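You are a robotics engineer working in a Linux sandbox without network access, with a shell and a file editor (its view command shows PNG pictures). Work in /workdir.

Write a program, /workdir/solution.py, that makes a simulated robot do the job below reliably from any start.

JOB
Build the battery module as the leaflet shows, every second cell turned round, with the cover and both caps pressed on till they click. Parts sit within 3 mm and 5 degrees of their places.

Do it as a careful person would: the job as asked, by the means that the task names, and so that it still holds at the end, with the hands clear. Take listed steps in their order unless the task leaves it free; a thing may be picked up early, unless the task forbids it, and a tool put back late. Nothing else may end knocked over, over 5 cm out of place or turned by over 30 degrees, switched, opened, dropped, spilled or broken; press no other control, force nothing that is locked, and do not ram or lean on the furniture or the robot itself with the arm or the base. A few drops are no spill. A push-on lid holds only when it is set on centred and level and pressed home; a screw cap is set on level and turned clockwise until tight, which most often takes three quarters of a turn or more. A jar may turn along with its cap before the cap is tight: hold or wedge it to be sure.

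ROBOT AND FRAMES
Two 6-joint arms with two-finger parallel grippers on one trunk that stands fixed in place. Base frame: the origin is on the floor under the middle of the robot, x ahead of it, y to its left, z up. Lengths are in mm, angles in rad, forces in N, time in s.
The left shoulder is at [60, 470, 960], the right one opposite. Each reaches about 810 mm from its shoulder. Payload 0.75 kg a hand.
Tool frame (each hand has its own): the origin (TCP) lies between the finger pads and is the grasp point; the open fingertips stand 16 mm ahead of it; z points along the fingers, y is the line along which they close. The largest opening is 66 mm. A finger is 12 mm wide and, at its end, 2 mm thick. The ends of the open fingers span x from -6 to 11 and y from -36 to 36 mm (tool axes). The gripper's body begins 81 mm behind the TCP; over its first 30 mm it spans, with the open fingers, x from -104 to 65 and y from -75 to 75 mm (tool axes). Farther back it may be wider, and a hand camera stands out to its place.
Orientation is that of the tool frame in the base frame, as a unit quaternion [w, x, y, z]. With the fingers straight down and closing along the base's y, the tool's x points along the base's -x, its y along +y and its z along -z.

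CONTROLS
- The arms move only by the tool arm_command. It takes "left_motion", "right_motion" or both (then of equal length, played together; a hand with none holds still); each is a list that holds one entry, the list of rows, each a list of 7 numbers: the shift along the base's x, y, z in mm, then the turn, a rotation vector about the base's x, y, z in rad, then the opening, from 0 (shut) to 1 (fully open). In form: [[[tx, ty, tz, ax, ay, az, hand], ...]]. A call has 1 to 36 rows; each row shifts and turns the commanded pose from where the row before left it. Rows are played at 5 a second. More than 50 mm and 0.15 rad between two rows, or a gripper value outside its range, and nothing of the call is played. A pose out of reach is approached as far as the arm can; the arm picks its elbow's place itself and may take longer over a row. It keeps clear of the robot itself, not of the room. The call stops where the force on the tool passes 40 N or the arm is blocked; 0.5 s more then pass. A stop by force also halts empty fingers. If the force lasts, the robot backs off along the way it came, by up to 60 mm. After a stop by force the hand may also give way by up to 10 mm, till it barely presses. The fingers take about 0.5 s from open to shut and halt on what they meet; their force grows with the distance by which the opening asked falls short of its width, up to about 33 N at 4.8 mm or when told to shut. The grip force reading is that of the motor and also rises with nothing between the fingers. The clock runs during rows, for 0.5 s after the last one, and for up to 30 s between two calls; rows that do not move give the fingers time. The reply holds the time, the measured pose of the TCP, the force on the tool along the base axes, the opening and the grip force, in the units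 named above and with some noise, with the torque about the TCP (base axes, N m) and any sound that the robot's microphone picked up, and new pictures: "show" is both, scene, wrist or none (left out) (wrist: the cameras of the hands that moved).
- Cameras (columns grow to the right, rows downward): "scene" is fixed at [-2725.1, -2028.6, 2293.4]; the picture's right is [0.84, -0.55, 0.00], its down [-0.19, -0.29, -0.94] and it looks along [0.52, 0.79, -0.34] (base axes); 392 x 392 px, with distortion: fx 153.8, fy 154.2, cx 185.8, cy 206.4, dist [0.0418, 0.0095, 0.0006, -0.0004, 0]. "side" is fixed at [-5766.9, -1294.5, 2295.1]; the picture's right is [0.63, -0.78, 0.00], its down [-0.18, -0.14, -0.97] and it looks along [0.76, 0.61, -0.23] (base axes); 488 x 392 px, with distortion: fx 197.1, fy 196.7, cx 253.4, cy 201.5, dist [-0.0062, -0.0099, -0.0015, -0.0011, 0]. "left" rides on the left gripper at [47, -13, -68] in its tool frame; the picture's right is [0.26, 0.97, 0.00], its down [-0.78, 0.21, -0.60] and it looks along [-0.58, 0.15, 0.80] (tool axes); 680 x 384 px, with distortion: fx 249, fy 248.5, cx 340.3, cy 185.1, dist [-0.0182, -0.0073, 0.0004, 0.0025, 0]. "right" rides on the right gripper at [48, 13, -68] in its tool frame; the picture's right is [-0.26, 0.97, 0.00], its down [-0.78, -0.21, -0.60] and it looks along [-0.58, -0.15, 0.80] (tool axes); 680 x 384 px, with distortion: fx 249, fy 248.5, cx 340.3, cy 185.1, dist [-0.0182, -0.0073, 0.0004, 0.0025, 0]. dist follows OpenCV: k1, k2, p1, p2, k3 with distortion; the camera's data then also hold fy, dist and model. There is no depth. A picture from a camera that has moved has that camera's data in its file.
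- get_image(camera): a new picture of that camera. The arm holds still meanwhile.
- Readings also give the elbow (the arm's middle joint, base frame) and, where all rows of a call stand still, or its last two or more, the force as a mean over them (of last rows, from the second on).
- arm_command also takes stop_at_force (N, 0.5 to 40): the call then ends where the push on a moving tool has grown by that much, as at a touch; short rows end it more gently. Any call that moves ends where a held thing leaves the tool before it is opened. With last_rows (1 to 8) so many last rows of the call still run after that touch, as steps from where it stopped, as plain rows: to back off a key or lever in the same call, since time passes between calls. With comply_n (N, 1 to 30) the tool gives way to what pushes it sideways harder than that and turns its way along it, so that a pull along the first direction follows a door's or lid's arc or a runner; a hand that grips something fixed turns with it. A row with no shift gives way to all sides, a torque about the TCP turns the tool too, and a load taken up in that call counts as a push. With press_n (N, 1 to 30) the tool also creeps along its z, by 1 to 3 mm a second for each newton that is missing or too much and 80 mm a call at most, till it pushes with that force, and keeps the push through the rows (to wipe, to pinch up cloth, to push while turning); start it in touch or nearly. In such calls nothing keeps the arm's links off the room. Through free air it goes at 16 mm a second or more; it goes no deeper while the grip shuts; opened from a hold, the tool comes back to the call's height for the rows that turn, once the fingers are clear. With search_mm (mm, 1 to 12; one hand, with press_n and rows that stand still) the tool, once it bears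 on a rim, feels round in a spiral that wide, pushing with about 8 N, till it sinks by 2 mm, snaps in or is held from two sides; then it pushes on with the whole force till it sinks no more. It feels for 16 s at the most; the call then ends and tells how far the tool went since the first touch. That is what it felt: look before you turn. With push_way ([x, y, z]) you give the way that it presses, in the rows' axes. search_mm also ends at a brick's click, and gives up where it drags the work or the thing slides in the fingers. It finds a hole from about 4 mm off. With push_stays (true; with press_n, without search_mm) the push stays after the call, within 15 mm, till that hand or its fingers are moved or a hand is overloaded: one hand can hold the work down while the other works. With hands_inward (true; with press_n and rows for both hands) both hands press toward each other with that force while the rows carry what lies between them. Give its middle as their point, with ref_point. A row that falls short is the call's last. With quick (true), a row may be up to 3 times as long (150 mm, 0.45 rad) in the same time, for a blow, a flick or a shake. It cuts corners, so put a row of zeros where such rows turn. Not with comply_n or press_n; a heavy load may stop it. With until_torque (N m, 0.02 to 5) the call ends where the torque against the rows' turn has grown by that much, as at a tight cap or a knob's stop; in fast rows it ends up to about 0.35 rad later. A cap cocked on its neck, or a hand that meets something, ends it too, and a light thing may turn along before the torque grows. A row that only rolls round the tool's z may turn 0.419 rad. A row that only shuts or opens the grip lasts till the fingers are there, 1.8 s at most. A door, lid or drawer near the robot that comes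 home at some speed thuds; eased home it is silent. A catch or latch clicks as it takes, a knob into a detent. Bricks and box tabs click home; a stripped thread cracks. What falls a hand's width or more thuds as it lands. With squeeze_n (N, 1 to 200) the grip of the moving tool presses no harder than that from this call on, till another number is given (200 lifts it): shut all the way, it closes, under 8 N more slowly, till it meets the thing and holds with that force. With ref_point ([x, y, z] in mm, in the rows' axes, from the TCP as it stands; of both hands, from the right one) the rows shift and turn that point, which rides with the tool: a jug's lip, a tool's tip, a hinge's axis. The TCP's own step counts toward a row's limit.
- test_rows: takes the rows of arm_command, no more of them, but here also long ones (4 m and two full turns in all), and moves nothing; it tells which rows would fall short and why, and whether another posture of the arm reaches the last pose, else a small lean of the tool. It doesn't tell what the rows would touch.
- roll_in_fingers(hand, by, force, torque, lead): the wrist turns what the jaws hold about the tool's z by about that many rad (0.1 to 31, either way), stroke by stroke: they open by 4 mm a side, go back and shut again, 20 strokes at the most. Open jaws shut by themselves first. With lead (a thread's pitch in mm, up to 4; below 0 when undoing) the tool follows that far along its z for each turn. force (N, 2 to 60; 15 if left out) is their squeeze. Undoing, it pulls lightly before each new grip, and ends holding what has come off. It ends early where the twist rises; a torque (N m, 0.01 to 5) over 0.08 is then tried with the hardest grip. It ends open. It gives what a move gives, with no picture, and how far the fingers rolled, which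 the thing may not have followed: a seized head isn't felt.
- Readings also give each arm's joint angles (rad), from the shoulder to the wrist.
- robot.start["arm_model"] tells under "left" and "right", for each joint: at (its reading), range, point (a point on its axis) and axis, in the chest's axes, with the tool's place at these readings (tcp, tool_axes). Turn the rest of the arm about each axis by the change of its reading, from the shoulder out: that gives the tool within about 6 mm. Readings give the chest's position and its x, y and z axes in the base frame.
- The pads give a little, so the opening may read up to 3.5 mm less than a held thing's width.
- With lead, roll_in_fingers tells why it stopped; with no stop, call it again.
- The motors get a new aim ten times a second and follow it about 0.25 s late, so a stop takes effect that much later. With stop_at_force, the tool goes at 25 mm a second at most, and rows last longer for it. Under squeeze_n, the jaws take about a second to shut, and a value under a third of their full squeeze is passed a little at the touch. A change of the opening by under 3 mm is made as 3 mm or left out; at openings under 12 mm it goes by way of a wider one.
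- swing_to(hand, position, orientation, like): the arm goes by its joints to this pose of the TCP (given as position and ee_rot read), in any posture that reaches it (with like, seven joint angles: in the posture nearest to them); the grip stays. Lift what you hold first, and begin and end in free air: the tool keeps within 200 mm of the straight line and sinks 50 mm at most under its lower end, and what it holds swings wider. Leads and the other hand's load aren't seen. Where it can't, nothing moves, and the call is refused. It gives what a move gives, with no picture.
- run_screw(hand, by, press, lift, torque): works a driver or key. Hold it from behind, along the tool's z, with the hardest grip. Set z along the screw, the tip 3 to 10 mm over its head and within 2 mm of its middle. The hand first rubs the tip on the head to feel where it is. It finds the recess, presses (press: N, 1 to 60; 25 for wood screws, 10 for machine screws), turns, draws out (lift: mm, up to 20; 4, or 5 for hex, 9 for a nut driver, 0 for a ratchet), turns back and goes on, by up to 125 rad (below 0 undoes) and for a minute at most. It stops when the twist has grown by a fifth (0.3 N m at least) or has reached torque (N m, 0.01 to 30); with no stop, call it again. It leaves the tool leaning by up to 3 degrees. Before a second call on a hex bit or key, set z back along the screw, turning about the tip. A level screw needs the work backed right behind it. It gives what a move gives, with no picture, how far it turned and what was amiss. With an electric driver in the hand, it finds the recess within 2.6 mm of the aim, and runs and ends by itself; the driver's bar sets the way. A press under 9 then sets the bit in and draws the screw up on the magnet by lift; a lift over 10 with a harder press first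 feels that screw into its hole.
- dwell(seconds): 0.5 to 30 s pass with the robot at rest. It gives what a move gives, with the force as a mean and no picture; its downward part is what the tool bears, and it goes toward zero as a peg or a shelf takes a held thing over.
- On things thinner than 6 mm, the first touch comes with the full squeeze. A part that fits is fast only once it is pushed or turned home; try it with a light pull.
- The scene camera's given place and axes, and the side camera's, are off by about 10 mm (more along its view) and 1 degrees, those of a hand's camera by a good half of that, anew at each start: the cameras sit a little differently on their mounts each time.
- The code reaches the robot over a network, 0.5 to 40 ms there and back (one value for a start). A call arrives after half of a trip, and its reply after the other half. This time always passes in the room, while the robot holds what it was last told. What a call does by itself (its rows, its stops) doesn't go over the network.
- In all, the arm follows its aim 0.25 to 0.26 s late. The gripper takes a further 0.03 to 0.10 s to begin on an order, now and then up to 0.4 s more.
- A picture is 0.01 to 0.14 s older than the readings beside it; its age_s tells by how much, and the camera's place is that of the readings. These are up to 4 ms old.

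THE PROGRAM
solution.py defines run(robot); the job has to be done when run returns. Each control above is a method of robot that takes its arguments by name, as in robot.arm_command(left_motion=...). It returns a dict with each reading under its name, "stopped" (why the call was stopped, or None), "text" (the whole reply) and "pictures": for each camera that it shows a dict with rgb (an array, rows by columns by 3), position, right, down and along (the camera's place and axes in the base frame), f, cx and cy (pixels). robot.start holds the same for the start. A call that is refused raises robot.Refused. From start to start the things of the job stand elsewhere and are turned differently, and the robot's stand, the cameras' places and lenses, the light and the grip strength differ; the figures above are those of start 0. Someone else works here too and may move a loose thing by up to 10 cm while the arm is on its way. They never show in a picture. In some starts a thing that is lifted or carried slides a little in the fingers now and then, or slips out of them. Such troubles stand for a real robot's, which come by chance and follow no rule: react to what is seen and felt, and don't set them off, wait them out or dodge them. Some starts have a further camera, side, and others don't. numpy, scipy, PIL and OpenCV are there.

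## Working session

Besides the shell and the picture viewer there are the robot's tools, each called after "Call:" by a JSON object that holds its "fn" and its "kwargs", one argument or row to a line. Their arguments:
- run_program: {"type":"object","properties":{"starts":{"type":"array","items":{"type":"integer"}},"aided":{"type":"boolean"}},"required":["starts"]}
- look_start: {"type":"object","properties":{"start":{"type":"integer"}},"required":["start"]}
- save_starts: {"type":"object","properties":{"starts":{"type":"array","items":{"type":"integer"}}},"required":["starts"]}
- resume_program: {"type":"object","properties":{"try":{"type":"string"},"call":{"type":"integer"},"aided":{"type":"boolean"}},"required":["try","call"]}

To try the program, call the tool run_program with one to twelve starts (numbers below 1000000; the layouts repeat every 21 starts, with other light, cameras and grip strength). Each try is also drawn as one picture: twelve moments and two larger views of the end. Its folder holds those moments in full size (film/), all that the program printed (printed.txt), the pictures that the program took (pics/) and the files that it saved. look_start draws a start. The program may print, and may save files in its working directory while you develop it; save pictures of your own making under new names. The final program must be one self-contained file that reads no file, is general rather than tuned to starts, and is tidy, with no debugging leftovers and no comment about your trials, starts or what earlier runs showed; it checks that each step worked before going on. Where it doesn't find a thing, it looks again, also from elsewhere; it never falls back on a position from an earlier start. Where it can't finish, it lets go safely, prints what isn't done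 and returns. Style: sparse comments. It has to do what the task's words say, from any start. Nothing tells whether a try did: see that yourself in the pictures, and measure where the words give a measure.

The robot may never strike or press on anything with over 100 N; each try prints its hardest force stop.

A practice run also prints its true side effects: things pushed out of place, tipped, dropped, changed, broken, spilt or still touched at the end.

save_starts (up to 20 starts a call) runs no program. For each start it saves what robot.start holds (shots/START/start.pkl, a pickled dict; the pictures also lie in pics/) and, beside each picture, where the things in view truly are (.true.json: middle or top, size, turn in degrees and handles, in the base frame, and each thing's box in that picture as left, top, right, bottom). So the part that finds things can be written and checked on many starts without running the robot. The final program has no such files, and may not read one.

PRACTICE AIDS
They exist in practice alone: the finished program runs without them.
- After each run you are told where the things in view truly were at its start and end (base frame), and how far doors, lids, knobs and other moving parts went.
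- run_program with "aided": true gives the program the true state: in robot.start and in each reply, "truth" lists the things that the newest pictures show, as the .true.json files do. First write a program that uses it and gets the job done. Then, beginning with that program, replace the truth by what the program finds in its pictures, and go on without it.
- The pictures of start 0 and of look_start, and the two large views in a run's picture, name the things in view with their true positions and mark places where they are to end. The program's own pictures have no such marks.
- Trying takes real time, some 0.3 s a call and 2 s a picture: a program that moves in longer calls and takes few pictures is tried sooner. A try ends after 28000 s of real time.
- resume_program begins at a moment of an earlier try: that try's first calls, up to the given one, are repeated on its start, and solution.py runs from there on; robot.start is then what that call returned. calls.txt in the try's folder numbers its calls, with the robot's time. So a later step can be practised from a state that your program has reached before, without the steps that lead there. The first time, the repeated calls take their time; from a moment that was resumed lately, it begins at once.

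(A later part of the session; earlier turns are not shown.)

```bash
cd /workdir; cat src/a_geometry.py src/b_shapes.py
```

```text
"""Builds the battery module: four cells, three separators, three links, the cover and two caps.

Parts are found with the hand cameras and measured by fitting their drawn edges to the pictures.
The same sightings calibrate the arms. Every part is carried with a grasp that suits both its pick
and its place, by way of the table where no single grasp does. Lengths are in mm, angles in rad.
"""
import itertools
from collections import namedtuple
from contextlib import suppress
from functools import lru_cache

import cv2
import numpy as np
from scipy.spatial import ConvexHull
from scipy.spatial.transform import Rotation

TABLE = 740.0
UP = np.array([0.0, 0.0, 1.0])


class Trouble(Exception):
    """Something did not work and may be tried again."""


class Stuck(Exception):
    """The job cannot go on."""


# ---------------------------------------------------------------- frames

def turn(axis, angle):
    c, s = np.cos(angle), np.sin(angle)
    i, j = (axis + 1) % 3, (axis + 2) % 3
    R = np.zeros(np.shape(angle) + (3, 3))
    R[..., axis, axis] = 1
    R[..., i, i] = R[..., j, j] = c
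    R[..., i, j], R[..., j, i] = -s, s
    return R


def frame(p=(0, 0, 0), R=np.eye(3)):
    p = np.asarray(p, float)
    T = np.zeros(np.broadcast_shapes(p.shape[:-1], R.shape[:-2]) + (4, 4))
    T[..., :3, :3], T[..., :3, 3], T[..., 3, 3] = R, p, 1
    return T


def planar(x, y, z, yaw=0.0):
    return frame((x, y, z), turn(2, yaw))


HALF_TURN = planar(0, 0, 0, np.pi)


def inv(T):
    R = np.swapaxes(T[..., :3, :3], -1, -2)
    return frame(-(R @ T[..., :3, 3:])[..., 0], R)


def apply(T, P):
    P = np.asarray(P, float)
    if P.ndim == 1:
        return T[..., :3, :3] @ P + T[..., :3, 3]
    return P @ np.swapaxes(T[..., :3, :3], -1, -2) + T[..., None, :3, 3]


def shifted(T, d):
    return frame(T[..., :3, 3] + d, T[..., :3, :3])


def exp(d):
    return frame(d[:3], cv2.Rodrigues(np.array(d[3:], float))[0])


def log(T):
    return np.r_[T[:3, 3], rotvec(T[:3, :3])]


def rotvec(R):
    v = np.array([R[2, 1] - R[1, 2], R[0, 2] - R[2, 0], R[1, 0] - R[0, 1]]) / 2
    s, c = np.linalg.norm(v), (np.trace(R) - 1) / 2
    if c < -0.9:
        return Rotation.from_matrix(R).as_rotvec()
    return v if s < 1e-9 else v * np.arctan2(s, c) / s


def adjoint(T):
    R, (x, y, z) = T[:3, :3], T[:3, 3]
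    A = np.zeros((6, 6))
    A[:3, :3] = A[3:, 3:] = R
    A[:3, 3:] = np.array([[0, -z, y], [z, 0, -x], [-y, x, 0]]) @ R
    return A


def wrap(angle):
    return (angle + np.pi) % (2 * np.pi) - np.pi


def norm(v):
    return np.linalg.norm(v, axis=-1)


def tool_down(heading, tilt=0.0):
    """Fingers down, leaning by tilt toward the heading, with the camera behind them."""
    return turn(2, heading) @ turn(1, np.pi - tilt)


# ---------------------------------------------------------------- kinematics

SHOULDER = {"left": np.array([60.0, 470.0, 960.0]), "right": np.array([60.0, -470.0, 960.0])}
SIGN = {"left": np.array([-1, 1, 1, -1, 1, -1]), "right": np.ones(6)}
UPPER_ARM, FOREARM, HAND, BEND = np.hypot(59.55, 300), 300.0, 199.74, np.arctan2(59.55, 300)
LOW = np.array([-1.9, -1.7, 0.40, -2.95, 0.22, -2.95])
HIGH = np.array([1.9, 1.215, 3.0, 2.95, 2.1, 2.95])


def chain(q):
    """Tool pose about the shoulder, with each joint's axis and a point on it."""
    q = np.moveaxis(np.asarray(q, float), -1, 0)
    waist = turn(2, q[0])
    fore = waist @ turn(1, q[1] + q[2])
    rolled = fore @ turn(2, q[3])
    R = rolled @ turn(1, q[4]) @ turn(2, q[5])
    elbow = (waist @ turn(1, q[1] + BEND))[..., 2] * UPPER_ARM
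    wrist = elbow + fore[..., 2] * FOREARM
    axes = [waist[..., 2], waist[..., 1], waist[..., 1], fore[..., 2], rolled[..., 1], R[..., 2]]
    points = [0 * elbow, 0 * elbow, elbow, wrist, wrist, wrist]
    return frame(wrist + R[..., 2] * HAND, R), np.stack(axes, -2), np.stack(points, -2)


def inverse(T):
    """Joint angles for a tool pose about the shoulder; the elbow is straight where it is too far."""
    w = T[..., :3, 3] - HAND * T[..., :3, 2]
    d = norm(w)
    upper = np.arccos(np.clip((UPPER_ARM ** 2 + d * d - FOREARM ** 2) / (2 * UPPER_ARM * d), -1, 1))
    lower = np.arccos(np.clip((FOREARM ** 2 + d * d - UPPER_ARM ** 2) / (2 * FOREARM * d), -1, 1))
    pitch, waist = np.arccos(w[..., 2] / d), np.arctan2(w[..., 1], w[..., 0])
    M = np.swapaxes(turn(2, waist) @ turn(1, pitch + lower), -1, -2) @ T[..., :3, :3]
    return np.stack([waist, pitch - upper - BEND, upper + lower + BEND, np.arctan2(M[..., 1, 2], M[..., 0, 2]),
                     np.arccos(np.clip(M[..., 2, 2], -1, 1)), np.arctan2(M[..., 2, 1], -M[..., 2, 0])], -1)


def with_shoulder(q, shoulder):
    """The posture that keeps the hand's height and bearing with the shoulder at another angle."""
    height = UPPER_ARM * (np.cos(q[1] + BEND) - np.cos(shoulder + BEND)) + FOREARM * np.cos(q[1] + q[2])
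    elbow = max(np.arccos(height / FOREARM) - shoulder, LOW[2])
    wrist, R = chain([q[0], shoulder, elbow, 0, 0, 0])[2][3], chain(q)[0][:3, :3]
    return inverse(frame(wrist + HAND * R[:, 2], R))


def shoulder_torque(q, weight):
    """The torques, in N m, at which the shoulder sinks and at which it rises, with a weight in the hand."""
    _, shoulder, elbow, roll, pitch, _ = np.moveaxis(q, -1, 0)
    fore = shoulder + elbow
    to_elbow = UPPER_ARM * np.sin(shoulder + BEND)
    to_wrist = to_elbow + FOREARM * np.sin(fore)
    to_tool = to_wrist + HAND * (np.sin(fore) * np.cos(pitch) + np.cos(fore) * np.sin(pitch) * np.cos(roll))
    own, load = (8.5 * to_elbow + 9.0 * to_wrist + 5.0 * to_tool) * 1e-3, weight * to_tool * 1e-3
    return 0.48 * own + 0.85 * load - 2.9, 1.15 * own + 1.4 * load + 2.9


def slack(q):
    return np.minimum(q - LOW, HIGH - q).min(-1)
# ---------------------------------------------------------------- shapes of the parts

PAINT = dict(mat=(70, 145, 108), blue=(38, 105, 205), red=(215, 55, 50), black=(38, 38, 40), white=(225, 225, 225),
             vent=(105, 105, 108), steel=(140, 140, 138), case=(160, 160, 160), floor=(190, 190, 195),
             wood=(185, 105, 45), yellow=(230, 215, 95), orange=(245, 140, 55), copper=(170, 95, 48),
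             cover=(95, 98, 110), handle=(75, 78, 88), pit=(35, 60, 45), ring=(55, 55, 60), hole=(12, 12, 12))
PAINTS = list(PAINT)
PITCH, POST = 33.0, 30.0


def hull(points, paint):
    points = np.asarray(points, float)
    solid, faces, seen = ConvexHull(points), [], []
    for plane in solid.equations:
        if all(np.abs(plane - other).max() > 1e-4 for other in seen):
            seen.append(plane)
            V = points[solid.vertices]
            V = V[np.abs(V @ plane[:3] + plane[3]) < 1e-4]
            D = V - V.mean(0)
            faces.append((V[np.argsort(np.arctan2(D @ np.cross(plane[:3], D[0]), D @ D[0]))], paint))
    return faces


def corners(x0, x1, y0, y1, z0, z1):
    return np.array(list(itertools.product((x0, x1), (y0, y1), (z0, z1))), float)


def box(x0, x1, y0, y1, z0, z1, paint):
    return hull(corners(x0, x1, y0, y1, z0, z1), paint)


def stack(levels, paint):
    return hull([(a * x, b * y, z) for x, y, z in levels for a in (1, -1) for b in (1, -1)], paint)


def circle(x, y, z, r, n):
    a = np.arange(n) * 2 * np.pi / n
    return np.c_[x + r * np.cos(a), y + r * np.sin(a), np.full(n, z)]


def lathe(x, levels, paint, n):
    return hull(np.vstack([circle(x, 0, z, r, n) for r, z in levels]), paint)


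def patch(x0, x1, y0, y1, z, paint):
    return [(np.array([(x0, y0, z), (x1, y0, z), (x1, y1, z), (x0, y1, z)], float), paint)]


def sticker(x0, y0, x1, y1, z0, z1, paint):
    return [(np.array([(x0, y0, z0), (x0, y0, z1), (x1, y1, z1), (x1, y1, z0)], float), paint)]


class Shape:
    """Flat faces to draw, and boxes to keep clear of. The origin is the middle of the foot."""

    def __init__(self, faces, boxes, turns):
        self.vertices = np.vstack([V for V, _ in faces])
        self.cuts = np.cumsum([0] + [len(V) for V, _ in faces])
        normals = np.array([np.cross(V, np.roll(V, -1, 0)).sum(0) for V, _ in faces])
        self.normals = normals / norm(normals)[:, None]
        self.paints = np.array([PAINTS.index(paint) for _, paint in faces])
        self.boxes = np.array(boxes, float).reshape(-1, 3, 2)
        self.turns = turns  # how many yaws look alike; 0: all
        self.low, self.high = self.vertices.min(0), self.vertices.max(0)
        self.middle = (self.low + self.high) / 2


def case_shape():
    faces = patch(-48, 48, -66, 66, 4.2, "floor") + box(-59.2, 59.2, -99.3, 99.3, -8, 0, "case")
    boxes = [(-59, 59, -100, 100, -8, 0), (-59, 59, -82, 82, 0, 10), (-46, 46, -64, 64, 0, 23)]
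    for s in (1, -1):
        end = [(72, 0), (72, 98.4), (70.4, 100), (66, 100), (63.8, 97.8), (63.8, 0)]
        faces += hull([(x, s * y, z) for x in (-49.5, 49.5) for y, z in end], "case")
        side = [(49.5, 0), (49.5, 61.2), (49.2, 61.2), (47.2, 59.2), (47.2, 0)]
        faces += hull([(s * x, y, z) for y in (-64, 64) for x, z in side], "case")
        faces += box(s * 49.5, s * 59, -81.7, 81.7, 0, 10, "wood") + box(-59, 59, s * 72, s * 81.7, 0, 10, "wood")
        boxes += [(-49.5, 49.5, s * 68 - 4, s * 68 + 4, 0, 100), (s * 48 - 1.5, s * 48 + 1.5, -64, 64, 0, 61)]
    for y in (-PITCH, 0, PITCH):
        faces += box(-47.2, 47.2, y - 1.5, y + 1.5, 0, 23.2, "black")
    for k in range(4):
        y = (1.5 - k) * PITCH
        faces += sticker(-49.7, y - 12, -49.7, y + 12, 33.9, 56.1, "red" if k % 2 else "black")
        faces += sticker(-49.8, y - 6.5, -49.8, y + 6.5, 43.5, 46.5, "white")
        faces += sticker(-49.8, y - 1.5, -49.8, y + 1.5, 38.5, 51.5, "white") * (k % 2)
    return Shape(faces, boxes, 1)


def cell_shape():
    faces = stack([(45, 14, 0), (45, 14, 92.5), (43.5, 12.5, 94)], "blue") + box(-43.6, 43.6, -12.6, 12.6, 94, 95, "white")
    faces += patch(-8, 8, -4.5, 4.5, 95.2, "vent")
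    boxes = [(-45, 45, -14, 14, 0, 96)]
    for s, paint in ((1, "red"), (-1, "black")):
        faces += box(s * 17, s * 43.1, -12.2, 12.2, 95, 96.1, paint) + lathe(s * POST, [(6.6, 96), (6.6, 98.7)], paint, 16)
        faces += [(circle(s * POST, 0, 98.8, 6.6, 16), "steel")]
        faces += lathe(s * POST, [(3.2, 98.8), (3.2, 109.5), (1.6, 110.8)], "steel", 8)
        faces += sticker(s * 30.4, s * 14.1, -s * 30.4, s * 14.1, 46.3, 77.1, "white")
        boxes.append((s * POST - 3, s * POST + 3, -3, 3, 96, 111))
    return Shape(faces, boxes, 1)


def separator_shape():
    faces = box(-44.5, 44.5, -1.5, 1.5, 0, 74.3, "yellow")
    faces += stack([(12, 1.5, 74.3), (12, 1.5, 90.5), (9.3, 1.5, 93.2)], "yellow")
    return Shape(faces, [(-44.5, 44.5, -1.5, 1.5, 0, 74.3), (-12, 12, -1.5, 1.5, 74, 93)], 2)


def stand_shape():
    faces = box(-35, 35, -85, 85, 0, 5.8, "wood")
    for y, s in itertools.product((-60, 0, 60), (1, -1)):
        faces += box(-34.7, 34.7, y + s * 2, y + s * 9.2, 5.8, 30, "wood")
    return Shape(faces, [(-35, 35, -85, 85, 0, 30)], 2)


def link_shape():
    faces = stack([(8.1, 9, 3), (8.1, 9, 14.5), (6.6, 7.5, 16)], "orange")
    for s in (1, -1):
        faces += box(0, s * 26, -9, 9, 0, 3, "copper") + [(circle(s * PITCH / 2, 0, 3.05, 4.2, 12), "pit")]
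    return Shape(faces, [(-26, 26, -9, 9, 0, 3), (-8, 8, -9, 9, 3, 16)], 2)


def cover_shape():
    faces = box(-53.5, 53.5, -76, 76, 0, 33, "cover") + patch(21.7, 44.2, -50.3, 50.3, 33.2, "white")
    faces += stack([(4, 28, 33), (7, 25, 33), (4, 28, 48), (7, 25, 48), (4, 25, 51)], "handle")
    for s, ring in ((1, "ring"), (-1, "red")):
        for radius, z, paint in ((16.5, 33.2, ring), (8.3, 33.22, "cover"), (7.1, 33.24, "hole")):
            faces.append((circle(-POST, s * 1.5 * PITCH, z, radius, 24), paint))
    return Shape(faces, [(-53.5, 53.5, -76, 76, 0, 33), (-7, 7, -28, 28, 33, 51)], 1)


def cap_shape(paint):
    faces = lathe(0, [(11.95, 5.8), (11.95, 19.9), (10, 22)], paint, 20) + lathe(0, [(5.8, 0), (6.6, 0.6), (6.6, 5.8)], paint, 16)
    return Shape(faces, [(-10.5, 10.5, -10.5, 10.5, 0, 22)], 0)


def joined(shape, others):
    faces = [(apply(T, s.vertices[a:b]), PAINTS[paint]) for s, T in [(shape, frame())] + others
             for a, b, paint in zip(s.cuts, s.cuts[1:], s.paints)]
    return Shape(faces, shape.boxes, shape.turns)


SHAPES = {"case": case_shape(), "cell": cell_shape(), "separator": separator_shape(), "stand": stand_shape(),
          "link": link_shape(), "cover": cover_shape(), "black cap": cap_shape("black"), "red cap": cap_shape("red")}
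RACK = [planar(0, y, 6) for y in (-60, 0, 60)]
SHAPES["rack"] = joined(SHAPES["stand"], [(SHAPES["separator"], T) for T in RACK])

# Edges of a finger in the tool frame, with y counted from its pad.
FINGER = np.array([[(8.87, 2.27, 16), (20.12, 26.28, -40)], [(-0.78, -0.08, 16), (8.87, -0.08, 16)],
                   [(-29.29, 7.83, -62), (-0.78, -0.12, 16)]])
KNUCKLE = np.array([(x, y, z) for y in (5, 28) for x, z in ((20, -38), (27, -44), (30, -52), (29, -62))]
                   + [(-29, 8, -62), (-29, 20, -62)], float)
```

```bash
cd /workdir; cat src/f_world.py; cat src/d_search.py
```

```text
# ---------------------------------------------------------------- what is where

Sighting = namedtuple("Sighting", "arm q thing pose information gradient")
ARM_SPREAD = np.array([5, 5, 5, 0.012, 0.012, 0.004, 0.015, 0.015, 0.015, 0.05, 0.05, 0.05,
                       0.7, 0.7, 0.7, 0.005, 0.005, 0.005])
ON_TABLE = np.array([300, 300, 0.1, 0.001, 0.001, 3])
NEARBY = np.array([3, 3, 0.1, 0.001, 0.001, 0.05])
NOISE = np.diag(np.array([0.25, 0.25, 0.3, 0.003, 0.003, 0.002]) ** 2)
PLAY = np.diag(np.array([0.5, 0.5, 0.1, 0.001, 0.001, 0.005]) ** 2)
MAP_STEP = 5.0


class Thing:
    """A part at rest. Once it has moved, a new Thing stands for it."""

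    def __init__(self, kind, pose, spread=ON_TABLE, loose=True):
        self.kind, self.shape, self.loose = kind, SHAPES[kind], loose
        self.pose = self.anchor = pose
        self.prior = np.diag(np.asarray(spread, float) ** -2.0)
        if loose:
            A = np.kron(np.eye(2), pose[:3, :3])
            self.prior = A.T @ self.prior @ A
        self.index, self.seen, self.favour = None, 0.0, 0.0


class World:
    def __init__(self, arms):
        self.arms, self.things, self.past, self.sightings = arms, [], [], []
        self.covariance = np.diag(np.tile(ARM_SPREAD, len(arms)) ** 2)
        self.settled = 0
        self.grid = np.stack(np.meshgrid(*(np.arange(*AREA[:, k], MAP_STEP) for k in (0, 1)), indexing="ij"), -1)
        self.mat = np.zeros(self.grid.shape[:2])
        self.table, self.boards, self.lost = None, [], {}

    def add(self, thing):
        thing.index = len(self.covariance)
        self.covariance = np.pad(self.covariance, (0, 6))
        self.covariance[-6:, -6:] = np.linalg.inv(thing.prior)
        self.things.append(thing)
        return thing

    def remove(self, thing):
        if thing in self.things:
            self.things.remove(thing)
            self.past.append(thing)

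    def renew(self, thing):
        self.remove(thing)
        own = slice(thing.index, thing.index + 6)
        fresh = Thing(thing.kind, thing.pose, loose=thing.loose)
        fresh.prior, fresh.seen, fresh.favour = np.linalg.inv(self.covariance[own, own] + PLAY), thing.seen, thing.favour
        return self.add(fresh)

    def all(self, kind):
        return [thing for thing in self.things if thing.kind == kind]

    def lacking(self):
        """The kinds of which a part has not been found."""
        have = [t.kind for t in self.things] + [arm.held.kind for arm in self.arms if arm.held]
        if "stand" not in have and "separator" not in have:
            return [k for k in KINDS if have.count(k) < KINDS[k][0] and k not in ("stand", "separator")]
        return [k for k in KINDS if have.count(k) < KINDS[k][0] and k != "rack"]

    def linearise(self, arm, q, pose):
        """A pose as the camera has it, and how that changes with the arm's errors."""
        tool, base = arm.pose(q), arm.base()
        J = np.c_[adjoint(base), arm.jacobian(q, np.zeros(3)), adjoint(tool)]
        first = 18 * self.arms.index(arm)
        return inv(tool @ arm.mount) @ pose, -adjoint(inv(pose)) @ J, np.arange(first, first + 18)

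    def adjust(self, rounds):
        """Bundle adjustment of the arms' errors and the things' poses."""
        things = self.things + self.past
        for _ in range(rounds):
            H, g = np.zeros_like(self.covariance), np.zeros(len(self.covariance))
            for i, arm in enumerate(self.arms):
                own = np.arange(18 * i, 18 * i + 18)
                H[own, own], g[own] = ARM_SPREAD ** -2.0, -arm.errors * ARM_SPREAD ** -2.0
            for thing in things:
                own = slice(thing.index, thing.index + 6)
                H[own, own], g[own] = thing.prior, thing.prior @ log(inv(thing.pose) @ thing.anchor)
            for i, s in enumerate(self.sightings):
                pose, J, columns = self.linearise(s.arm, s.q, s.thing.pose)
                J, columns = np.c_[J, np.eye(6)], np.r_[columns, s.thing.index + np.arange(6)]
                r = log(inv(pose) @ s.pose) + s.gradient
                w = 1 / (1 + r @ s.information @ r / 30) if i < self.settled else 1
                H[np.ix_(columns, columns)] += w * J.T @ s.information @ J
                g[columns] += w * J.T @ s.information @ r
            self.covariance, self.settled = np.linalg.inv(H), len(self.sightings)
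            step = self.covariance @ g
            for i, arm in enumerate(self.arms):
                arm.errors = arm.errors + step[18 * i:18 * i + 18]
            for thing in things:
                thing.pose = thing.pose @ exp(step[thing.index:thing.index + 6])

    def scene(self, arm, view, without=None):
        items = [(t.shape, inv(view.pose) @ t.pose) for t in self.things if t is not without]
        return items + ([(arm.held.shape, inv(arm.mount) @ arm.held.pose)] if arm.held else [])

    def measure(self, arm, view, thing, start=None):
        """Fits a thing to the picture and keeps the sighting if it is good."""
        expected, J, columns = self.linearise(arm, view.q, thing.pose)
        J, columns = np.c_[J, np.eye(6)], np.r_[columns, thing.index + np.arange(6)]
        spread = 2 * J @ self.covariance[np.ix_(columns, columns)] @ J.T + 4 * NOISE
        doubt = np.sqrt(np.trace(spread[:3, :3])) * view.focal[0] / norm(apply(expected, thing.shape.middle))
        reaches = (7, 3, 3) if start is not None else (5, 3) if doubt < 2 else (10, 5, 3) if doubt < 6 else (24, 12, 6, 3)
        others = self.scene(arm, view, thing)
        fit = view.fit(thing.shape, expected, spread, others, reaches, start)
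        if fit is None or fit.match < 0.55 or fit.hits < 12:
            return False
        shown, alike, _ = view.agreement([(thing.shape, fit.pose)] + others)
        if shown < 0.15 * thing.loose or alike < 0.6:
            return False
        H = fit.information / 2
        soft = np.linalg.solve(np.eye(6) + H @ NOISE, H)
        offset = np.linalg.solve(H + 1e-3 * np.linalg.inv(spread), fit.gradient / 2)
        self.sightings.append(Sighting(arm, view.q, thing, fit.pose, (soft + soft.T) / 2, offset))
        thing.seen += fit.match * min(shown, 0.8)
        if thing.kind in ("cell", "cover"):
            thing.favour += view.favour([(thing.shape, fit.pose)] + others)
        view.measured.add(thing)
        return True

    def observe(self, arm, view, kinds=KINDS):
        """Checks the known things against a picture, and searches it for those that are lacking."""
        view.pose = arm.pose(view.q) @ arm.mount
        gone = []
        for thing in sorted(self.things, key=lambda t: -norm(t.shape.high - t.shape.low)):
            items = [(thing.shape, inv(view.pose) @ thing.pose)] + self.scene(arm, view, thing)
            shown, alike, bare = view.agreement(items)
            if shown < (0.2 if thing.loose else 0.02) or norm(items[0][1][:3, 3]) > 620 or thing in view.measured:
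                continue
            before = self.covariance[18 * self.arms.index(arm) + 11, 18 * self.arms.index(arm) + 11]
            if self.measure(arm, view, thing):
                if before > 0.01 ** 2:
                    self.adjust(2)
                    view.pose = arm.pose(view.q) @ arm.mount
            elif shown > 0.45 and (bare > 0.3 or thing.seen < 0.6) and thing.loose:
                gone.append(thing)
        for thing in gone:
            self.remove(thing)
            self.lost[thing.kind] = thing.pose[:2, 3]
        if self.settled < len(self.sightings):
            self.adjust(2)
        view.pose = arm.pose(view.q) @ arm.mount
        for kind in self.lacking():
            if kind in kinds:
                self.discover(arm, view, kind)
        for thing in [t for t in self.things if t.loose and t.favour < -8]:
            self.remove(thing)
            self.measure(arm, view, self.add(Thing(thing.kind, thing.pose @ HALF_TURN, NEARBY)))

    def take_stock(self, views):
        """Searches the pictures for the large parts first, since bits of them can pass for small ones."""
        for kinds in (("case", "rack", "cover", "cell"), KINDS):
            for arm, view in views:
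                self.observe(arm, view, kinds)
        for arm, view in views:
            self.map(arm, view)
        self.chart()

    def unexplained(self, arm, view):
        _, index, _ = view.draw(self.scene(arm, view), (0, 0), view.size, 1)
        return view.free & (cv2.dilate(np.uint8(index > 0), np.ones((3, 3), np.uint8)) == 0)

    def discover(self, arm, view, kind):
        free = self.unexplained(arm, view)
        for quality, pose in search(view, free, kind):
            if quality < 0.74 or kind not in self.lacking():
                return
            if kind in SMALL and not on_mat(view, free, SHAPES[kind], pose):
                continue
            parts = [Thing(kind, pose, loose=kind != "case")]
            if kind == "rack":
                parts = [Thing("stand", pose)] + [Thing("separator", pose @ T) for T in RACK]
                fit = view.fit(SHAPES[kind], inv(view.pose) @ pose, np.diag([10, 10, 5, 0.03, 0.03, 0.1]) ** 2,
                               self.scene(arm, view), (10, 5, 3))
                if fit is None or fit.match < 0.6:
                    continue
                for part in parts:
                    part.start = fit.pose @ inv(pose) @ part.pose
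            if any(norm((t.pose - p.pose)[:2, 3]) < 22 for t in self.things for p in parts if t.kind != "stand"):
                continue
            for part in parts:
                self.add(part)
            if sum(self.measure(arm, view, p, getattr(p, "start", inv(view.pose) @ p.pose)) for p in parts) > len(parts) / 2:
                self.adjust(2)
                view.pose = arm.pose(view.q) @ arm.mount
            else:
                del self.things[-len(parts):], self.sightings[self.settled:]
                self.covariance = self.covariance[:parts[0].index, :parts[0].index]

    def map(self, arm, view):
        """Tallies where the bare mat shows, and tells where it does from close by."""
        P = apply(inv(view.pose), np.dstack([self.grid, np.full(self.mat.shape, TABLE)]))
        u = np.rint(view.pixel(P)).astype(int)
        inside = (P[..., 2] > 40) & (norm(P) < 750) & ((u >= 0) & (u < view.size)).all(-1)
        x, y = u[inside].T
        tally = np.zeros(self.mat.shape)
        tally[inside] = self.unexplained(arm, view)[y, x] * np.where(view.hues[y, x] == GREEN, 1, -0.5)
        self.mat += tally
        return (tally > 0) & (norm(P) < 480)

    def on_table(self, points):
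        return self.table[tuple(np.clip((points - AREA[0]) // MAP_STEP, 0, np.array(self.table.shape) - 1).astype(int).T)].all()

    def chart(self):
        """Finds the table's outline, and takes what else stands on it for a board that leans back."""
        outline = np.zeros(self.mat.shape, np.uint8)
        cv2.fillConvexPoly(outline, cv2.convexHull(cv2.findNonZero(cv2.erode(np.uint8(self.mat >= 1), np.ones((3, 3))))), 1)
        self.table = outline > 0
        other = cv2.morphologyEx(np.uint8((self.mat < -0.9) & self.table), cv2.MORPH_OPEN, np.ones((7, 25), np.uint8))
        count, labels = cv2.connectedComponents(other)
        self.boards = []
        for label in range(1, count):
            columns = np.flatnonzero((labels == label).any(0))
            x, y = self.grid[(labels == label)[:, columns].argmax(0), columns].T
            inner = slice(len(x) // 6, len(x) - len(x) // 6)
            slope, foot = np.polyfit(y[inner] - y.mean(), x[inner], 1)
            if np.ptp(y) > 250 and abs(slope) < 0.6 and foot > 450:
                pose = planar(foot - 5, y.mean(), TABLE, -np.arctan(slope)) @ frame(R=turn(1, 0.4))
                self.boards.append((pose, np.array([[(0, 200), (-np.ptp(y) / 2, np.ptp(y) / 2), (0, 310)]])))
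                self.table &= labels != label
# ---------------------------------------------------------------- searching a picture

# Per kind: how many there are, the grid step of the search, and the hues that must be near.
KINDS = {"case": (1, 7, [ORANGE]), "rack": (1, 7, [YELLOW]), "cover": (1, 7, [RED, WHITE]), "cell": (4, 5, [BLUE]),
         "separator": (3, 4, [YELLOW]), "stand": (1, 7, [ORANGE]), "link": (3, 3, [ORANGE]),
         "red cap": (1, 3, [RED]), "black cap": (1, 3, [DARK])}
SMALL = ("link", "red cap", "black cap")
HEIGHT = {"case": 8.0, "separator": 6.0}
AREA = np.array([(170.0, -900.0), (1000.0, 750.0)])
BEARINGS, ELEVATIONS = 16, np.radians([30, 52, 75])


def rest_pose(kind, rest):
    """A part's pose over the table's origin: rest 0 is upright."""
    return planar(0, 0, TABLE + HEIGHT.get(kind, 0.0))


@lru_cache(None)
def templates(kind, rest):
    """For each way of looking at a part: points on it and just beside it, and the hues that suit them."""
    shape, T = SHAPES[kind], rest_pose(kind, rest)
    middle, size = apply(T, shape.middle), norm(shape.high - shape.low)
    lens, rng = Lens(36000 / size, 36000 / size, 80, 80, 160, 160), np.random.default_rng(0)
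    rim = int(np.clip(600 / size, 4, 14))
    beside = np.where(SUITS[np.unique(shape.paints[shape.paints != PAINTS.index("pit")])].max(0) > 0.5, 0.1, 0.5)
    beside[GREEN] = 1
    points, suits = [], []
    for bearing, elevation in itertools.product(np.arange(BEARINGS) * 2 * np.pi / BEARINGS, ELEVATIONS):
        R = turn(2, bearing) @ turn(1, -np.pi / 2 - elevation)
        camera = frame(middle - 300 * R[:, 2], R)
        depth, index, faces = lens.draw([(shape, inv(camera) @ T)], (0, 0), (160, 160), 1)
        paint = faces[index, 1].astype(int)
        weight = (paint > 0) / np.sqrt(np.bincount(paint.ravel())[paint] + 200)
        inside = rng.choice(paint.size, 72, p=weight.ravel() / weight.sum())
        gap = cv2.distanceTransform(np.uint8(paint == 0), cv2.DIST_L2, 3)
        outside = rng.choice(np.flatnonzero((gap > 0.6 * rim) & (gap <= rim)), 48)
        depth = np.where(paint > 0, depth, cv2.dilate(depth, np.ones((2 * rim + 3,) * 2, np.uint8)))
        order = rng.permutation(120)
        chosen = np.r_[inside, outside][order]
        u = np.c_[chosen % 160, chosen // 160].astype(float)
        points.append(apply(camera, lens.ray(u) / depth.ravel()[chosen, None]))
        suits.append(np.vstack([SUITS[paint.ravel()[inside]], np.tile(beside, (48, 1))])[order])
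    return np.float32(points), np.float32(suits)


def score(view, hues, kind, rest, places, count):
    """How well the hues (8: hidden) suit a part at each of these places (x, y, yaw)."""
    points, suits = templates(kind, rest)
    suits = np.dstack([suits, np.full(suits.shape[:2], 0.42, np.float32)])
    to_camera, scores = np.float32(inv(view.pose)), []
    for part in np.array_split(np.float32(places), len(places) * count // 200000 + 1):
        d = view.pose[:2, 3] - part[:, :2]
        bearing = np.rint((np.arctan2(d[:, 1], d[:, 0]) - part[:, 2]) * BEARINGS / 2 / np.pi).astype(int) % BEARINGS
        elevation = np.arctan2(view.pose[2, 3] - TABLE - 30, norm(d))
        way = bearing * len(ELEVATIONS) + np.abs(elevation[:, None] - ELEVATIONS).argmin(1)
        T = to_camera @ np.float32(frame(np.c_[part[:, :2], np.zeros(len(part))], turn(2, part[:, 2])))
        u = np.clip(np.rint(view.pixel(apply(T, points[way, :count]))), 0, view.size - 1).astype(int)
        scores.append(suits[way[:, None], np.arange(count), hues[u[..., 1], u[..., 0]]].mean(1))
    return np.concatenate(scores)


def search(view, free, kind, rest=0):
    """Likely poses of a part in the free pixels, best first."""
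    shape, (_, step, needed), T = SHAPES[kind], KINDS[kind], rest_pose(kind, rest)
    hues = np.where(free, view.hues, 8)
    hues[[0, -1]] = hues[:, [0, -1]] = 8
    grid = np.stack(np.meshgrid(*(np.arange(*AREA[:, k], step) for k in (0, 1)), indexing="ij"), -1)
    P = apply(inv(view.pose), np.dstack([grid, np.full(grid.shape[:2], apply(T, shape.middle)[2])]))
    u = np.clip(np.rint(view.pixel(P)), 0, view.size - 1).astype(int)
    seen = np.where((P[..., 2] > 40) & (norm(P) < 750), hues[u[..., 1], u[..., 0]], 8)
    size = norm((shape.high - shape.low)[:2])
    seeds = cv2.dilate(np.uint8((seen != GREEN) & (seen != 8)), np.ones((3, 3), np.uint8)) > 0
    for hue in needed + [GREEN]:
        seeds &= cv2.blur(np.float32(seen == hue), (int(size / step) + 3,) * 2) > (0.1 if hue == GREEN else 0.008)
    if not seeds.any():
        return []
    sweep = 2 * np.pi / shape.turns if shape.turns else 0.1
    yaws = np.arange(-0.4, 0.41, 0.1) if kind == "case" else np.arange(0, sweep, 2.2 * step / size)
    places = np.array([np.c_[grid[seeds], np.full(seeds.sum(), yaw)] for yaw in yaws]).reshape(-1, 3)
    places = places[np.argsort(-score(view, hues, kind, rest, places, 16))[:4000]]
    scores, found = score(view, hues, kind, rest, places, 120), []
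    while len(found) < 6 and scores.max() > 0.62:
        place = places[scores.argmax()]
        for scale in (0.6, 0.3):
            near = place + np.mgrid[-2:3, -2:3, -2:3].reshape(3, -1).T * scale * np.array([step, step, 1.6 * step / size])
            fine = score(view, hues, kind, rest, near, 120)
            place = near[fine.argmax()]
        found.append((fine.max(), planar(place[0], place[1], 0, place[2] * (shape.turns > 0)) @ T))
        scores[norm(places[:, :2] - place[:2]) < max(18, 0.3 * size)] = 0
    return sorted(found, key=lambda f: -f[0])


def on_mat(view, free, shape, pose):
    """Whether the mat shows all round a small part."""
    x, y, _ = apply(pose, shape.middle)
    u = view.pixel(apply(inv(view.pose), circle(x, y, TABLE, norm(shape.high - shape.low) / 2 + 12, 40)))
    u = np.rint(u[((u > 0) & (u < view.size - 1)).all(1)]).astype(int)
    hues = view.hues[u[:, 1], u[:, 0]][free[u[:, 1], u[:, 0]]]
    return len(hues) > 12 and (hues == GREEN).mean() > 0.68
```

```bash
cd /workdir; cat dev/shim.py dev/rep.py dev/tr.py dev/edges.py dev/t_plan.py; ls runs | tail -20; ls runs/032_start25 runs/032_start25/ck
```

```text
"""dev harness: logs calls, pickles checkpoints, saves overlays"""
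import sys,pickle,time,os,re,glob,traceback,copy
os.environ.setdefault('OPENBLAS_NUM_THREADS','1')
sys.path.insert(0,'/workdir');sys.path.insert(0,'/workdir/dev')
import main
from main import *
from data import overlay,tpose,KIND
from PIL import Image
cv2.setNumThreads(1)
np.set_printoptions(precision=2,suppress=True,linewidth=220)
class Spy:
    def __init__(s,robot,n=0):
        s.r=robot;s.start=robot.start;s.n=n;s.Refused=robot.Refused;s.last=robot.start;s.newest=robot.start.get('truth')
    def __getattr__(s,k):
        f=getattr(s.r,k)
        def g(**kw):
            s.n+=1;r=f(**kw)
            if 'clock' in r: s.last=r
            t=r.get('text','')
            odd=[l for l in t.split('\n') if not re.match(r'(clock|left|right|chest|head|pictures|truth|stops so far|$)',l)]
            if odd or r.get('stopped'): dbg('  #',k,' | '.join(odd)[:170])
            with open('trace.pkl','ab') as fh: pickle.dump((s.n,k,kw,{a:b for a,b in r.items() if a not in('pictures','truth')},TRACE.pop('aims',None)),fh)
            if 'truth' in r and r.get('pictures'): s.newest=r['truth']
            return r
        return g
S=None;LOG=None;TRACE={}
main.TRACE=TRACE
def fmt(x):
    if isinstance(x,np.ndarray) and x.shape==(6,): return '[%.1f %.1f %.1f | %.1f %.1f %.1f]'%(*x[:3],*np.degrees(x[3:]))
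    if isinstance(x,np.ndarray): return '('+' '.join('%.1f'%v for v in x.ravel())+')'
    if isinstance(x,float): return '%.2f'%x
    if isinstance(x,tuple): return ' '.join(map(fmt,x))
    return str(x)
def dbg(*a):
    LOG.write(f"{S.n} "+' '.join(map(fmt,a))+'\n');LOG.flush()
def snap(view,items,tag):
    if os.environ.get('NOSNAP'): return
    os.makedirs('ov',exist_ok=True)
    Image.fromarray(np.hstack([np.uint8(view.image)[::-1,::-1],overlay(view,items)])).save(f'ov/{S.n:04d}_{tag}.jpg',quality=88)
    name={id(v):k for k,v in SHAPES.items()}
    pickle.dump(dict(picture=view.picture,free=np.packbits(view.free),pose=view.pose,items=[(name.get(id(s)),T) for s,T in items],truth=getattr(S,'newest',None)),open(f'ov/{S.n:04d}_{tag}.pkl','wb'))
def checkpoint(job,tag):
    keep=[(a,a.robot) for a in job.arms]
    for a in job.arms: a.robot=None
    os.makedirs('ck',exist_ok=True)
    pickle.dump((S.n,job),open(f"ck/{S.n:04d}_{S.last['clock']:.1f}.pkl",'wb'))
    for a,r in keep: a.robot=r
    dbg('==',tag,'t=%.0f cpu=%.0f'%(S.last['clock'],time.process_time()))
_vi=View.__init__
def _init(s,p): _vi(s,p);s.picture=p
View.__init__=_init
def true(step):
    """true pose of the step's part relative to its place"""
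    tr=[tpose(t) for t in getattr(S,'newest',None) or [] if t['name'] in KIND]
    case=[T for k,T in tr if k=='case'];mine=[T for k,T in tr if k==step.kind]
    if not case or not mine: return '-'
    G=planar(*case[0][:3,3])@step.pose;T=min(mine,key=lambda T:norm((T-G)[:3,3]))
    return 'true',(T-G)[:3,3]
main.dbg,main.snap,main.checkpoint,main.true=dbg,snap,checkpoint,true
def begin(robot):
    global S,LOG
    LOG=open('log.txt','w');S=Spy(robot)
    if robot.start['clock']>1:
        st=os.getcwd().split('_start')[-1].split('_')[0]
        c=sorted(glob.glob(f"/workdir/runs/*_start{st}/ck/*_{robot.start['clock']:.1f}.pkl"))
        assert c,('no checkpoint',robot.start['clock'])
        S.n,job=pickle.load(open(c[0],'rb'))
        for a in job.arms:
            a.robot=S
            a.__dict__.pop('weight',None);a.__dict__.setdefault('strength',STRENGTH)
            if a.held: a.held.shape=SHAPES[a.held.kind];a.held.weight=WEIGHT.get(a.held.kind,0.)
        fresh={s.name:s for s in leaflet_steps()}
        for s in job.steps: fresh[s.name].__dict__.update({k:v for k,v in s.__dict__.items() if k in KEEP})
        job.steps=list(fresh.values())
        for t in job.world.things: t.shape=SHAPES[t.kind];t.loose&=t.kind!='case'
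        return job,S,True
    return Job(S),S,False
KEEP=('thing','clicked','done','pressed')
import sys,glob,re,collections
for d in sorted(glob.glob(f'/workdir/runs/{sys.argv[1]}*_start*')):
    try: L=open(d+'/log.txt').read().split('\n')
    except OSError: continue
    ck=[l for l in L if ' == ' in l]
    c=collections.OrderedDict()
    for l in L:
        for k,p in (('F40','  # .*40 N'),('blocked','  # .*blocked'),('left tool','  # .*left the tool'),('reach','TROUBLE out of reach'),('thud','heard:(?! snap$)'),('moved',' moved'),('hunt',' hunt '),('slip?',r'slip\?'),('inspect',' inspect '),('setdown','set down')):
            if re.search(p,l): c.setdefault(k,[]).append(l.split()[0])
        m=re.search(r'TROUBLE (?!stopped|out of reach)(.*)',l)
        if m: c.setdefault(m.group(1)[:40],[]).append(l.split()[0])
    err=[l for l in L if re.match(r'\S*(Error|Stuck|Trouble)',l)]
    print('##',d.split('/')[-1],'FINISHED' if any('FINISHED' in l for l in L) else 'FAILED '+' '.join(err[-1:])[:90],'|',ck[-1] if ck else '','gates',sum(' gate ' in l for l in L))
    if c: print('    '+'; '.join(f"{k}x{len(v)}@{','.join(v[:4])}" for k,v in c.items()))
"""per-call joint trace: tr.py run lo hi"""
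import sys
sys.path.insert(0,'/workdir');sys.path.insert(0,'/workdir/dev')
from main import *
from data import *
f=lambda v:' '.join('%4.0f'%x for x in v)
for n,k,kw,r,A in trace(sys.argv[1]):
    if not int(sys.argv[2])<=n<=int(sys.argv[3]): continue
    if A is None: print(n,k);continue
    side=A[0];q=qread(r,side);a=A[5];i=max(len(a)-2,0)
    print(n,side[0],'%2d'%len(a),'dq',f((q-A[3])*1e3),'| q-lead',f((q-a[i])*1e3),'| q-aim',f((q-a[-1])*1e3),'| F',f(r[side+'_wrist_force']),'STOP' if r['stopped'] else '')
    last=A,q
print('q',last[1].round(2),'learnt',f(last[0][2][0]*1e3),'/',f(last[0][2][1]*1e3))
"""band edges from traces: joint, direction -> regression"""
import sys,glob,pickle,os
sys.path.insert(0,'/workdir');sys.path.insert(0,'/workdir/dev')
import main
from main import *
from data import *
np.set_printoptions(precision=2,suppress=True,linewidth=200)
NEW=(main.UPPER_ARM,main.HAND,main.BEND)
def conv(aims,old):
    if not old: return aims
    main.UPPER_ARM,main.HAND,main.BEND=305.94,200.,np.arctan2(60,300);T=chain(aims)[0]
    main.UPPER_ARM,main.HAND,main.BEND=NEW;return inverse(T)
def feats(q,w):
    T,ax,p=chain(q);g=np.array([0,0,-1e-3])
    tq=lambda pt,j:np.cross(pt-p[j],g)@ax[j]
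    own=np.array([(8.5*tq(p[2],j) if j<2 else 0)+(9*tq(p[3],j) if j<3 else 0)+5*tq(T[:3,3],j) for j in range(6)])
    return own,np.array([w*tq(T[:3,3],j) for j in range(6)])
def rows(runs):
    R=[]
    for run in runs:
        lost=set();last={}
        for n,k,kw,r,A in trace(run):
            if A is None:
                if k=='swing_to' and not r['stopped']: lost.discard(kw['hand'])
                last={s:qread(r,s) for s in SHOULDER};continue
            side=A[0];q=qread(r,side);q0=last.get(side);last[side]=q
            if r['stopped'] or 'out of reach' in r['text']: lost.add(side)
            if side in lost or q0 is None: continue
            aims=conv(A[5],int(run[:3])<32);w=5.3*(A[1]>0 and r[side+'_width']>20 and run[:3]!='030')
            for j in range(6):
                d=q[j]-q0[j]
                if not 2.5e-3<abs(d)<0.04: continue
                s=np.sign(d);peak=(aims[:,j]*s).max()*s
                if s*(aims[-1,j]-peak)<-0.06: continue
                own,load=feats(q,w);R.append((j,s,(q[j]-peak)*1e3,own[j],load[j],q[2],hash(run[-2:]+side)%1000,len(aims)))
    return np.array(R)
if __name__=='__main__':
    R=rows([os.path.basename(d) for a in sys.argv[1:] for d in sorted(glob.glob(f'/workdir/runs/{a}*'))])
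    from scipy.optimize import least_squares
    for j in range(6):
        for s in (1,-1):
            r=R[(R[:,0]==j)&(R[:,1]==s)];X=np.c_[np.ones(len(r)),r[:,3:5]*1e3/STIFFNESS[j]]
            o=least_squares(lambda c:np.r_[X@c-r[:,2],c[1:]*.3],np.zeros(3),loss='soft_l1',f_scale=2)
            print(j,s,len(r),'const %.1f mrad  own %.2f  load %.2f'%tuple(o.x),'mad %.1f'%np.median(np.abs(o.fun)),'ranges',np.ptp(X[:,1:],axis=0))
from data import *
from lay import layout
import glob,re
def full_layout(s):
    L={(t['name'],tuple(t['centre'])):t for t in layout(s) if t['name'] in KIND}
    for f in glob.glob(f'/workdir/runs/009_start{s}/log.pkl'):
        for h,r in pickle.load(open(f,'rb'))[1]:
            for t in r['truth']:
                if t['name'] in KIND: L[(t['name'],tuple(t['centre']))]=t
    return [tpose(t) for t in L.values()]
class FakeArm(Arm):
    def __init__(s,side):
        s.side=side;s.errors=np.zeros(18);s.held=None;s.strength=STRENGTH;s.q=s.joints(frame((310,np.sign(SHOULDER[side][1])*500,1030),tool_down(0)))
def fake_world(s):
    W=World([FakeArm(h) for h in SHOULDER])
    for k,T in full_layout(s): W.add(Thing(k,T,loose=k!='case'))
    c=W.all('case')[0].pose[:3,3];g=W.grid
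    W.mat=np.where((g[...,0]>c[0]-325)&(g[...,1]<560)&(g[...,1]>-700),2.,-2);W.mat[(g[...,0]>c[0]+200)&(np.abs(g[...,1]-c[1])<210)&(g[...,0]<990)]=-2;W.chart()
    return W
if __name__=='__main__':
  N=int(sys.argv[1])
  for s in map(int,sys.argv[2:]):
    W=fake_world(s);out=[];t0=time.time()
    for step in leaflet_steps()[:N]:
        o=''
        for rep in range(4):
            things=[t for t in W.all(step.kind) if t.loose]
            if not things: o='none';break
            P=Planner(W,step).picks(things,lambda a,t:0);G=grasps(step.kind);ok=False
            for n,p in enumerate(P[:12]):
                g=G.pose[p.grasp];a=p.arm;h=Held(step.kind,inv(g),G.width[p.grasp],G.cost[p.grasp]<SHAKY)
                qa=a.joints(p.thing.pose@planar(0,0,0,p.tweak.skew)@g);d='';q2=qa[2]
                if a.overload(qa,h.weight) or not h.firm:
                    L=retreat(W,a,qa,h,[p.thing])
                    if not L: continue
                    qa=L[3][-1];d='{%d%s q%.2f}'%(6*len(L[3]),' a%.2f'%(L[1][-1]-L[1][0])[0] if np.ptp(L[1][:,0]) else '',q2)
                goal=p.goal
                if not h.firm: goal=shifted(a.pose(qa)@h.pose,-3*UP);ok=True;break
                qa=straight(a,a.pose(qa),shifted(a.pose(qa),40*UP),h.weight)[-1]
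                qb=postures(a,shifted(p.goal@g,(step.gates[0].height+20 if p.final else 15)*UP)[None])[0]
                if route(W,a,qa,qb,h,h.width,[p.thing]) is not None: ok=True;break
            if not ok: o+=f'FAIL{len(P)}';W.remove(things[0]);break
            o+=f"{a.side[0]}{np.degrees(np.arccos(-g[2,2])):.0f}{'f' if g[2,0]>1e-3 else ''}{'' if h.firm else 'P'}{'*'*n}{'~%.0f'%np.degrees(p.tweak.skew) if p.tweak.skew else ''}{d}"+('' if p.final else '>')
            W.remove(p.thing)
            if p.final: o+=f'/{p.cost:.0f}'+(f'q{qb[2]:.2f}' if qb[2]<.9 else '');break
            W.add(Thing(step.kind,goal))
        step.thing=W.add(Thing(step.kind,step.place(W),loose=False));out.append(o)
    print(s,W.all('case')[0].pose[:2,3].astype(int),'  '.join(out),f'{time.time()-t0:.0f}s',flush=True)
021_start8
022_start8
023_start8
024_start8
025_start8
026_start8
027_start8
028_start21
028_start22
028_start23
028_start24
028_start25
028_start26
029_start22
030_start22
031_start22
032_start22
032_start25
032_start30
032_start31
runs/032_start25:
calls.txt
ck
film
film.png
log.txt
ov
pics
printed.txt
solution.py
trace.pkl

runs/032_start25/ck:
0022_87.2.pkl
0029_113.3.pkl
0032_130.1.pkl
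0140_303.6.pkl
0150_348.3.pkl
0159_376.9.pkl
0161_388.0.pkl
0165_395.7.pkl
0173_420.3.pkl
0176_436.8.pkl
0329_697.7.pkl
0333_722.5.pkl
0335_735.5.pkl
0340_744.6.pkl
0349_763.1.pkl
0350_766.7.pkl
0355_775.8.pkl
0363_792.5.pkl
0365_803.1.pkl
0427_901.1.pkl
0429_905.5.pkl
0441_937.3.pkl
0443_948.5.pkl
```

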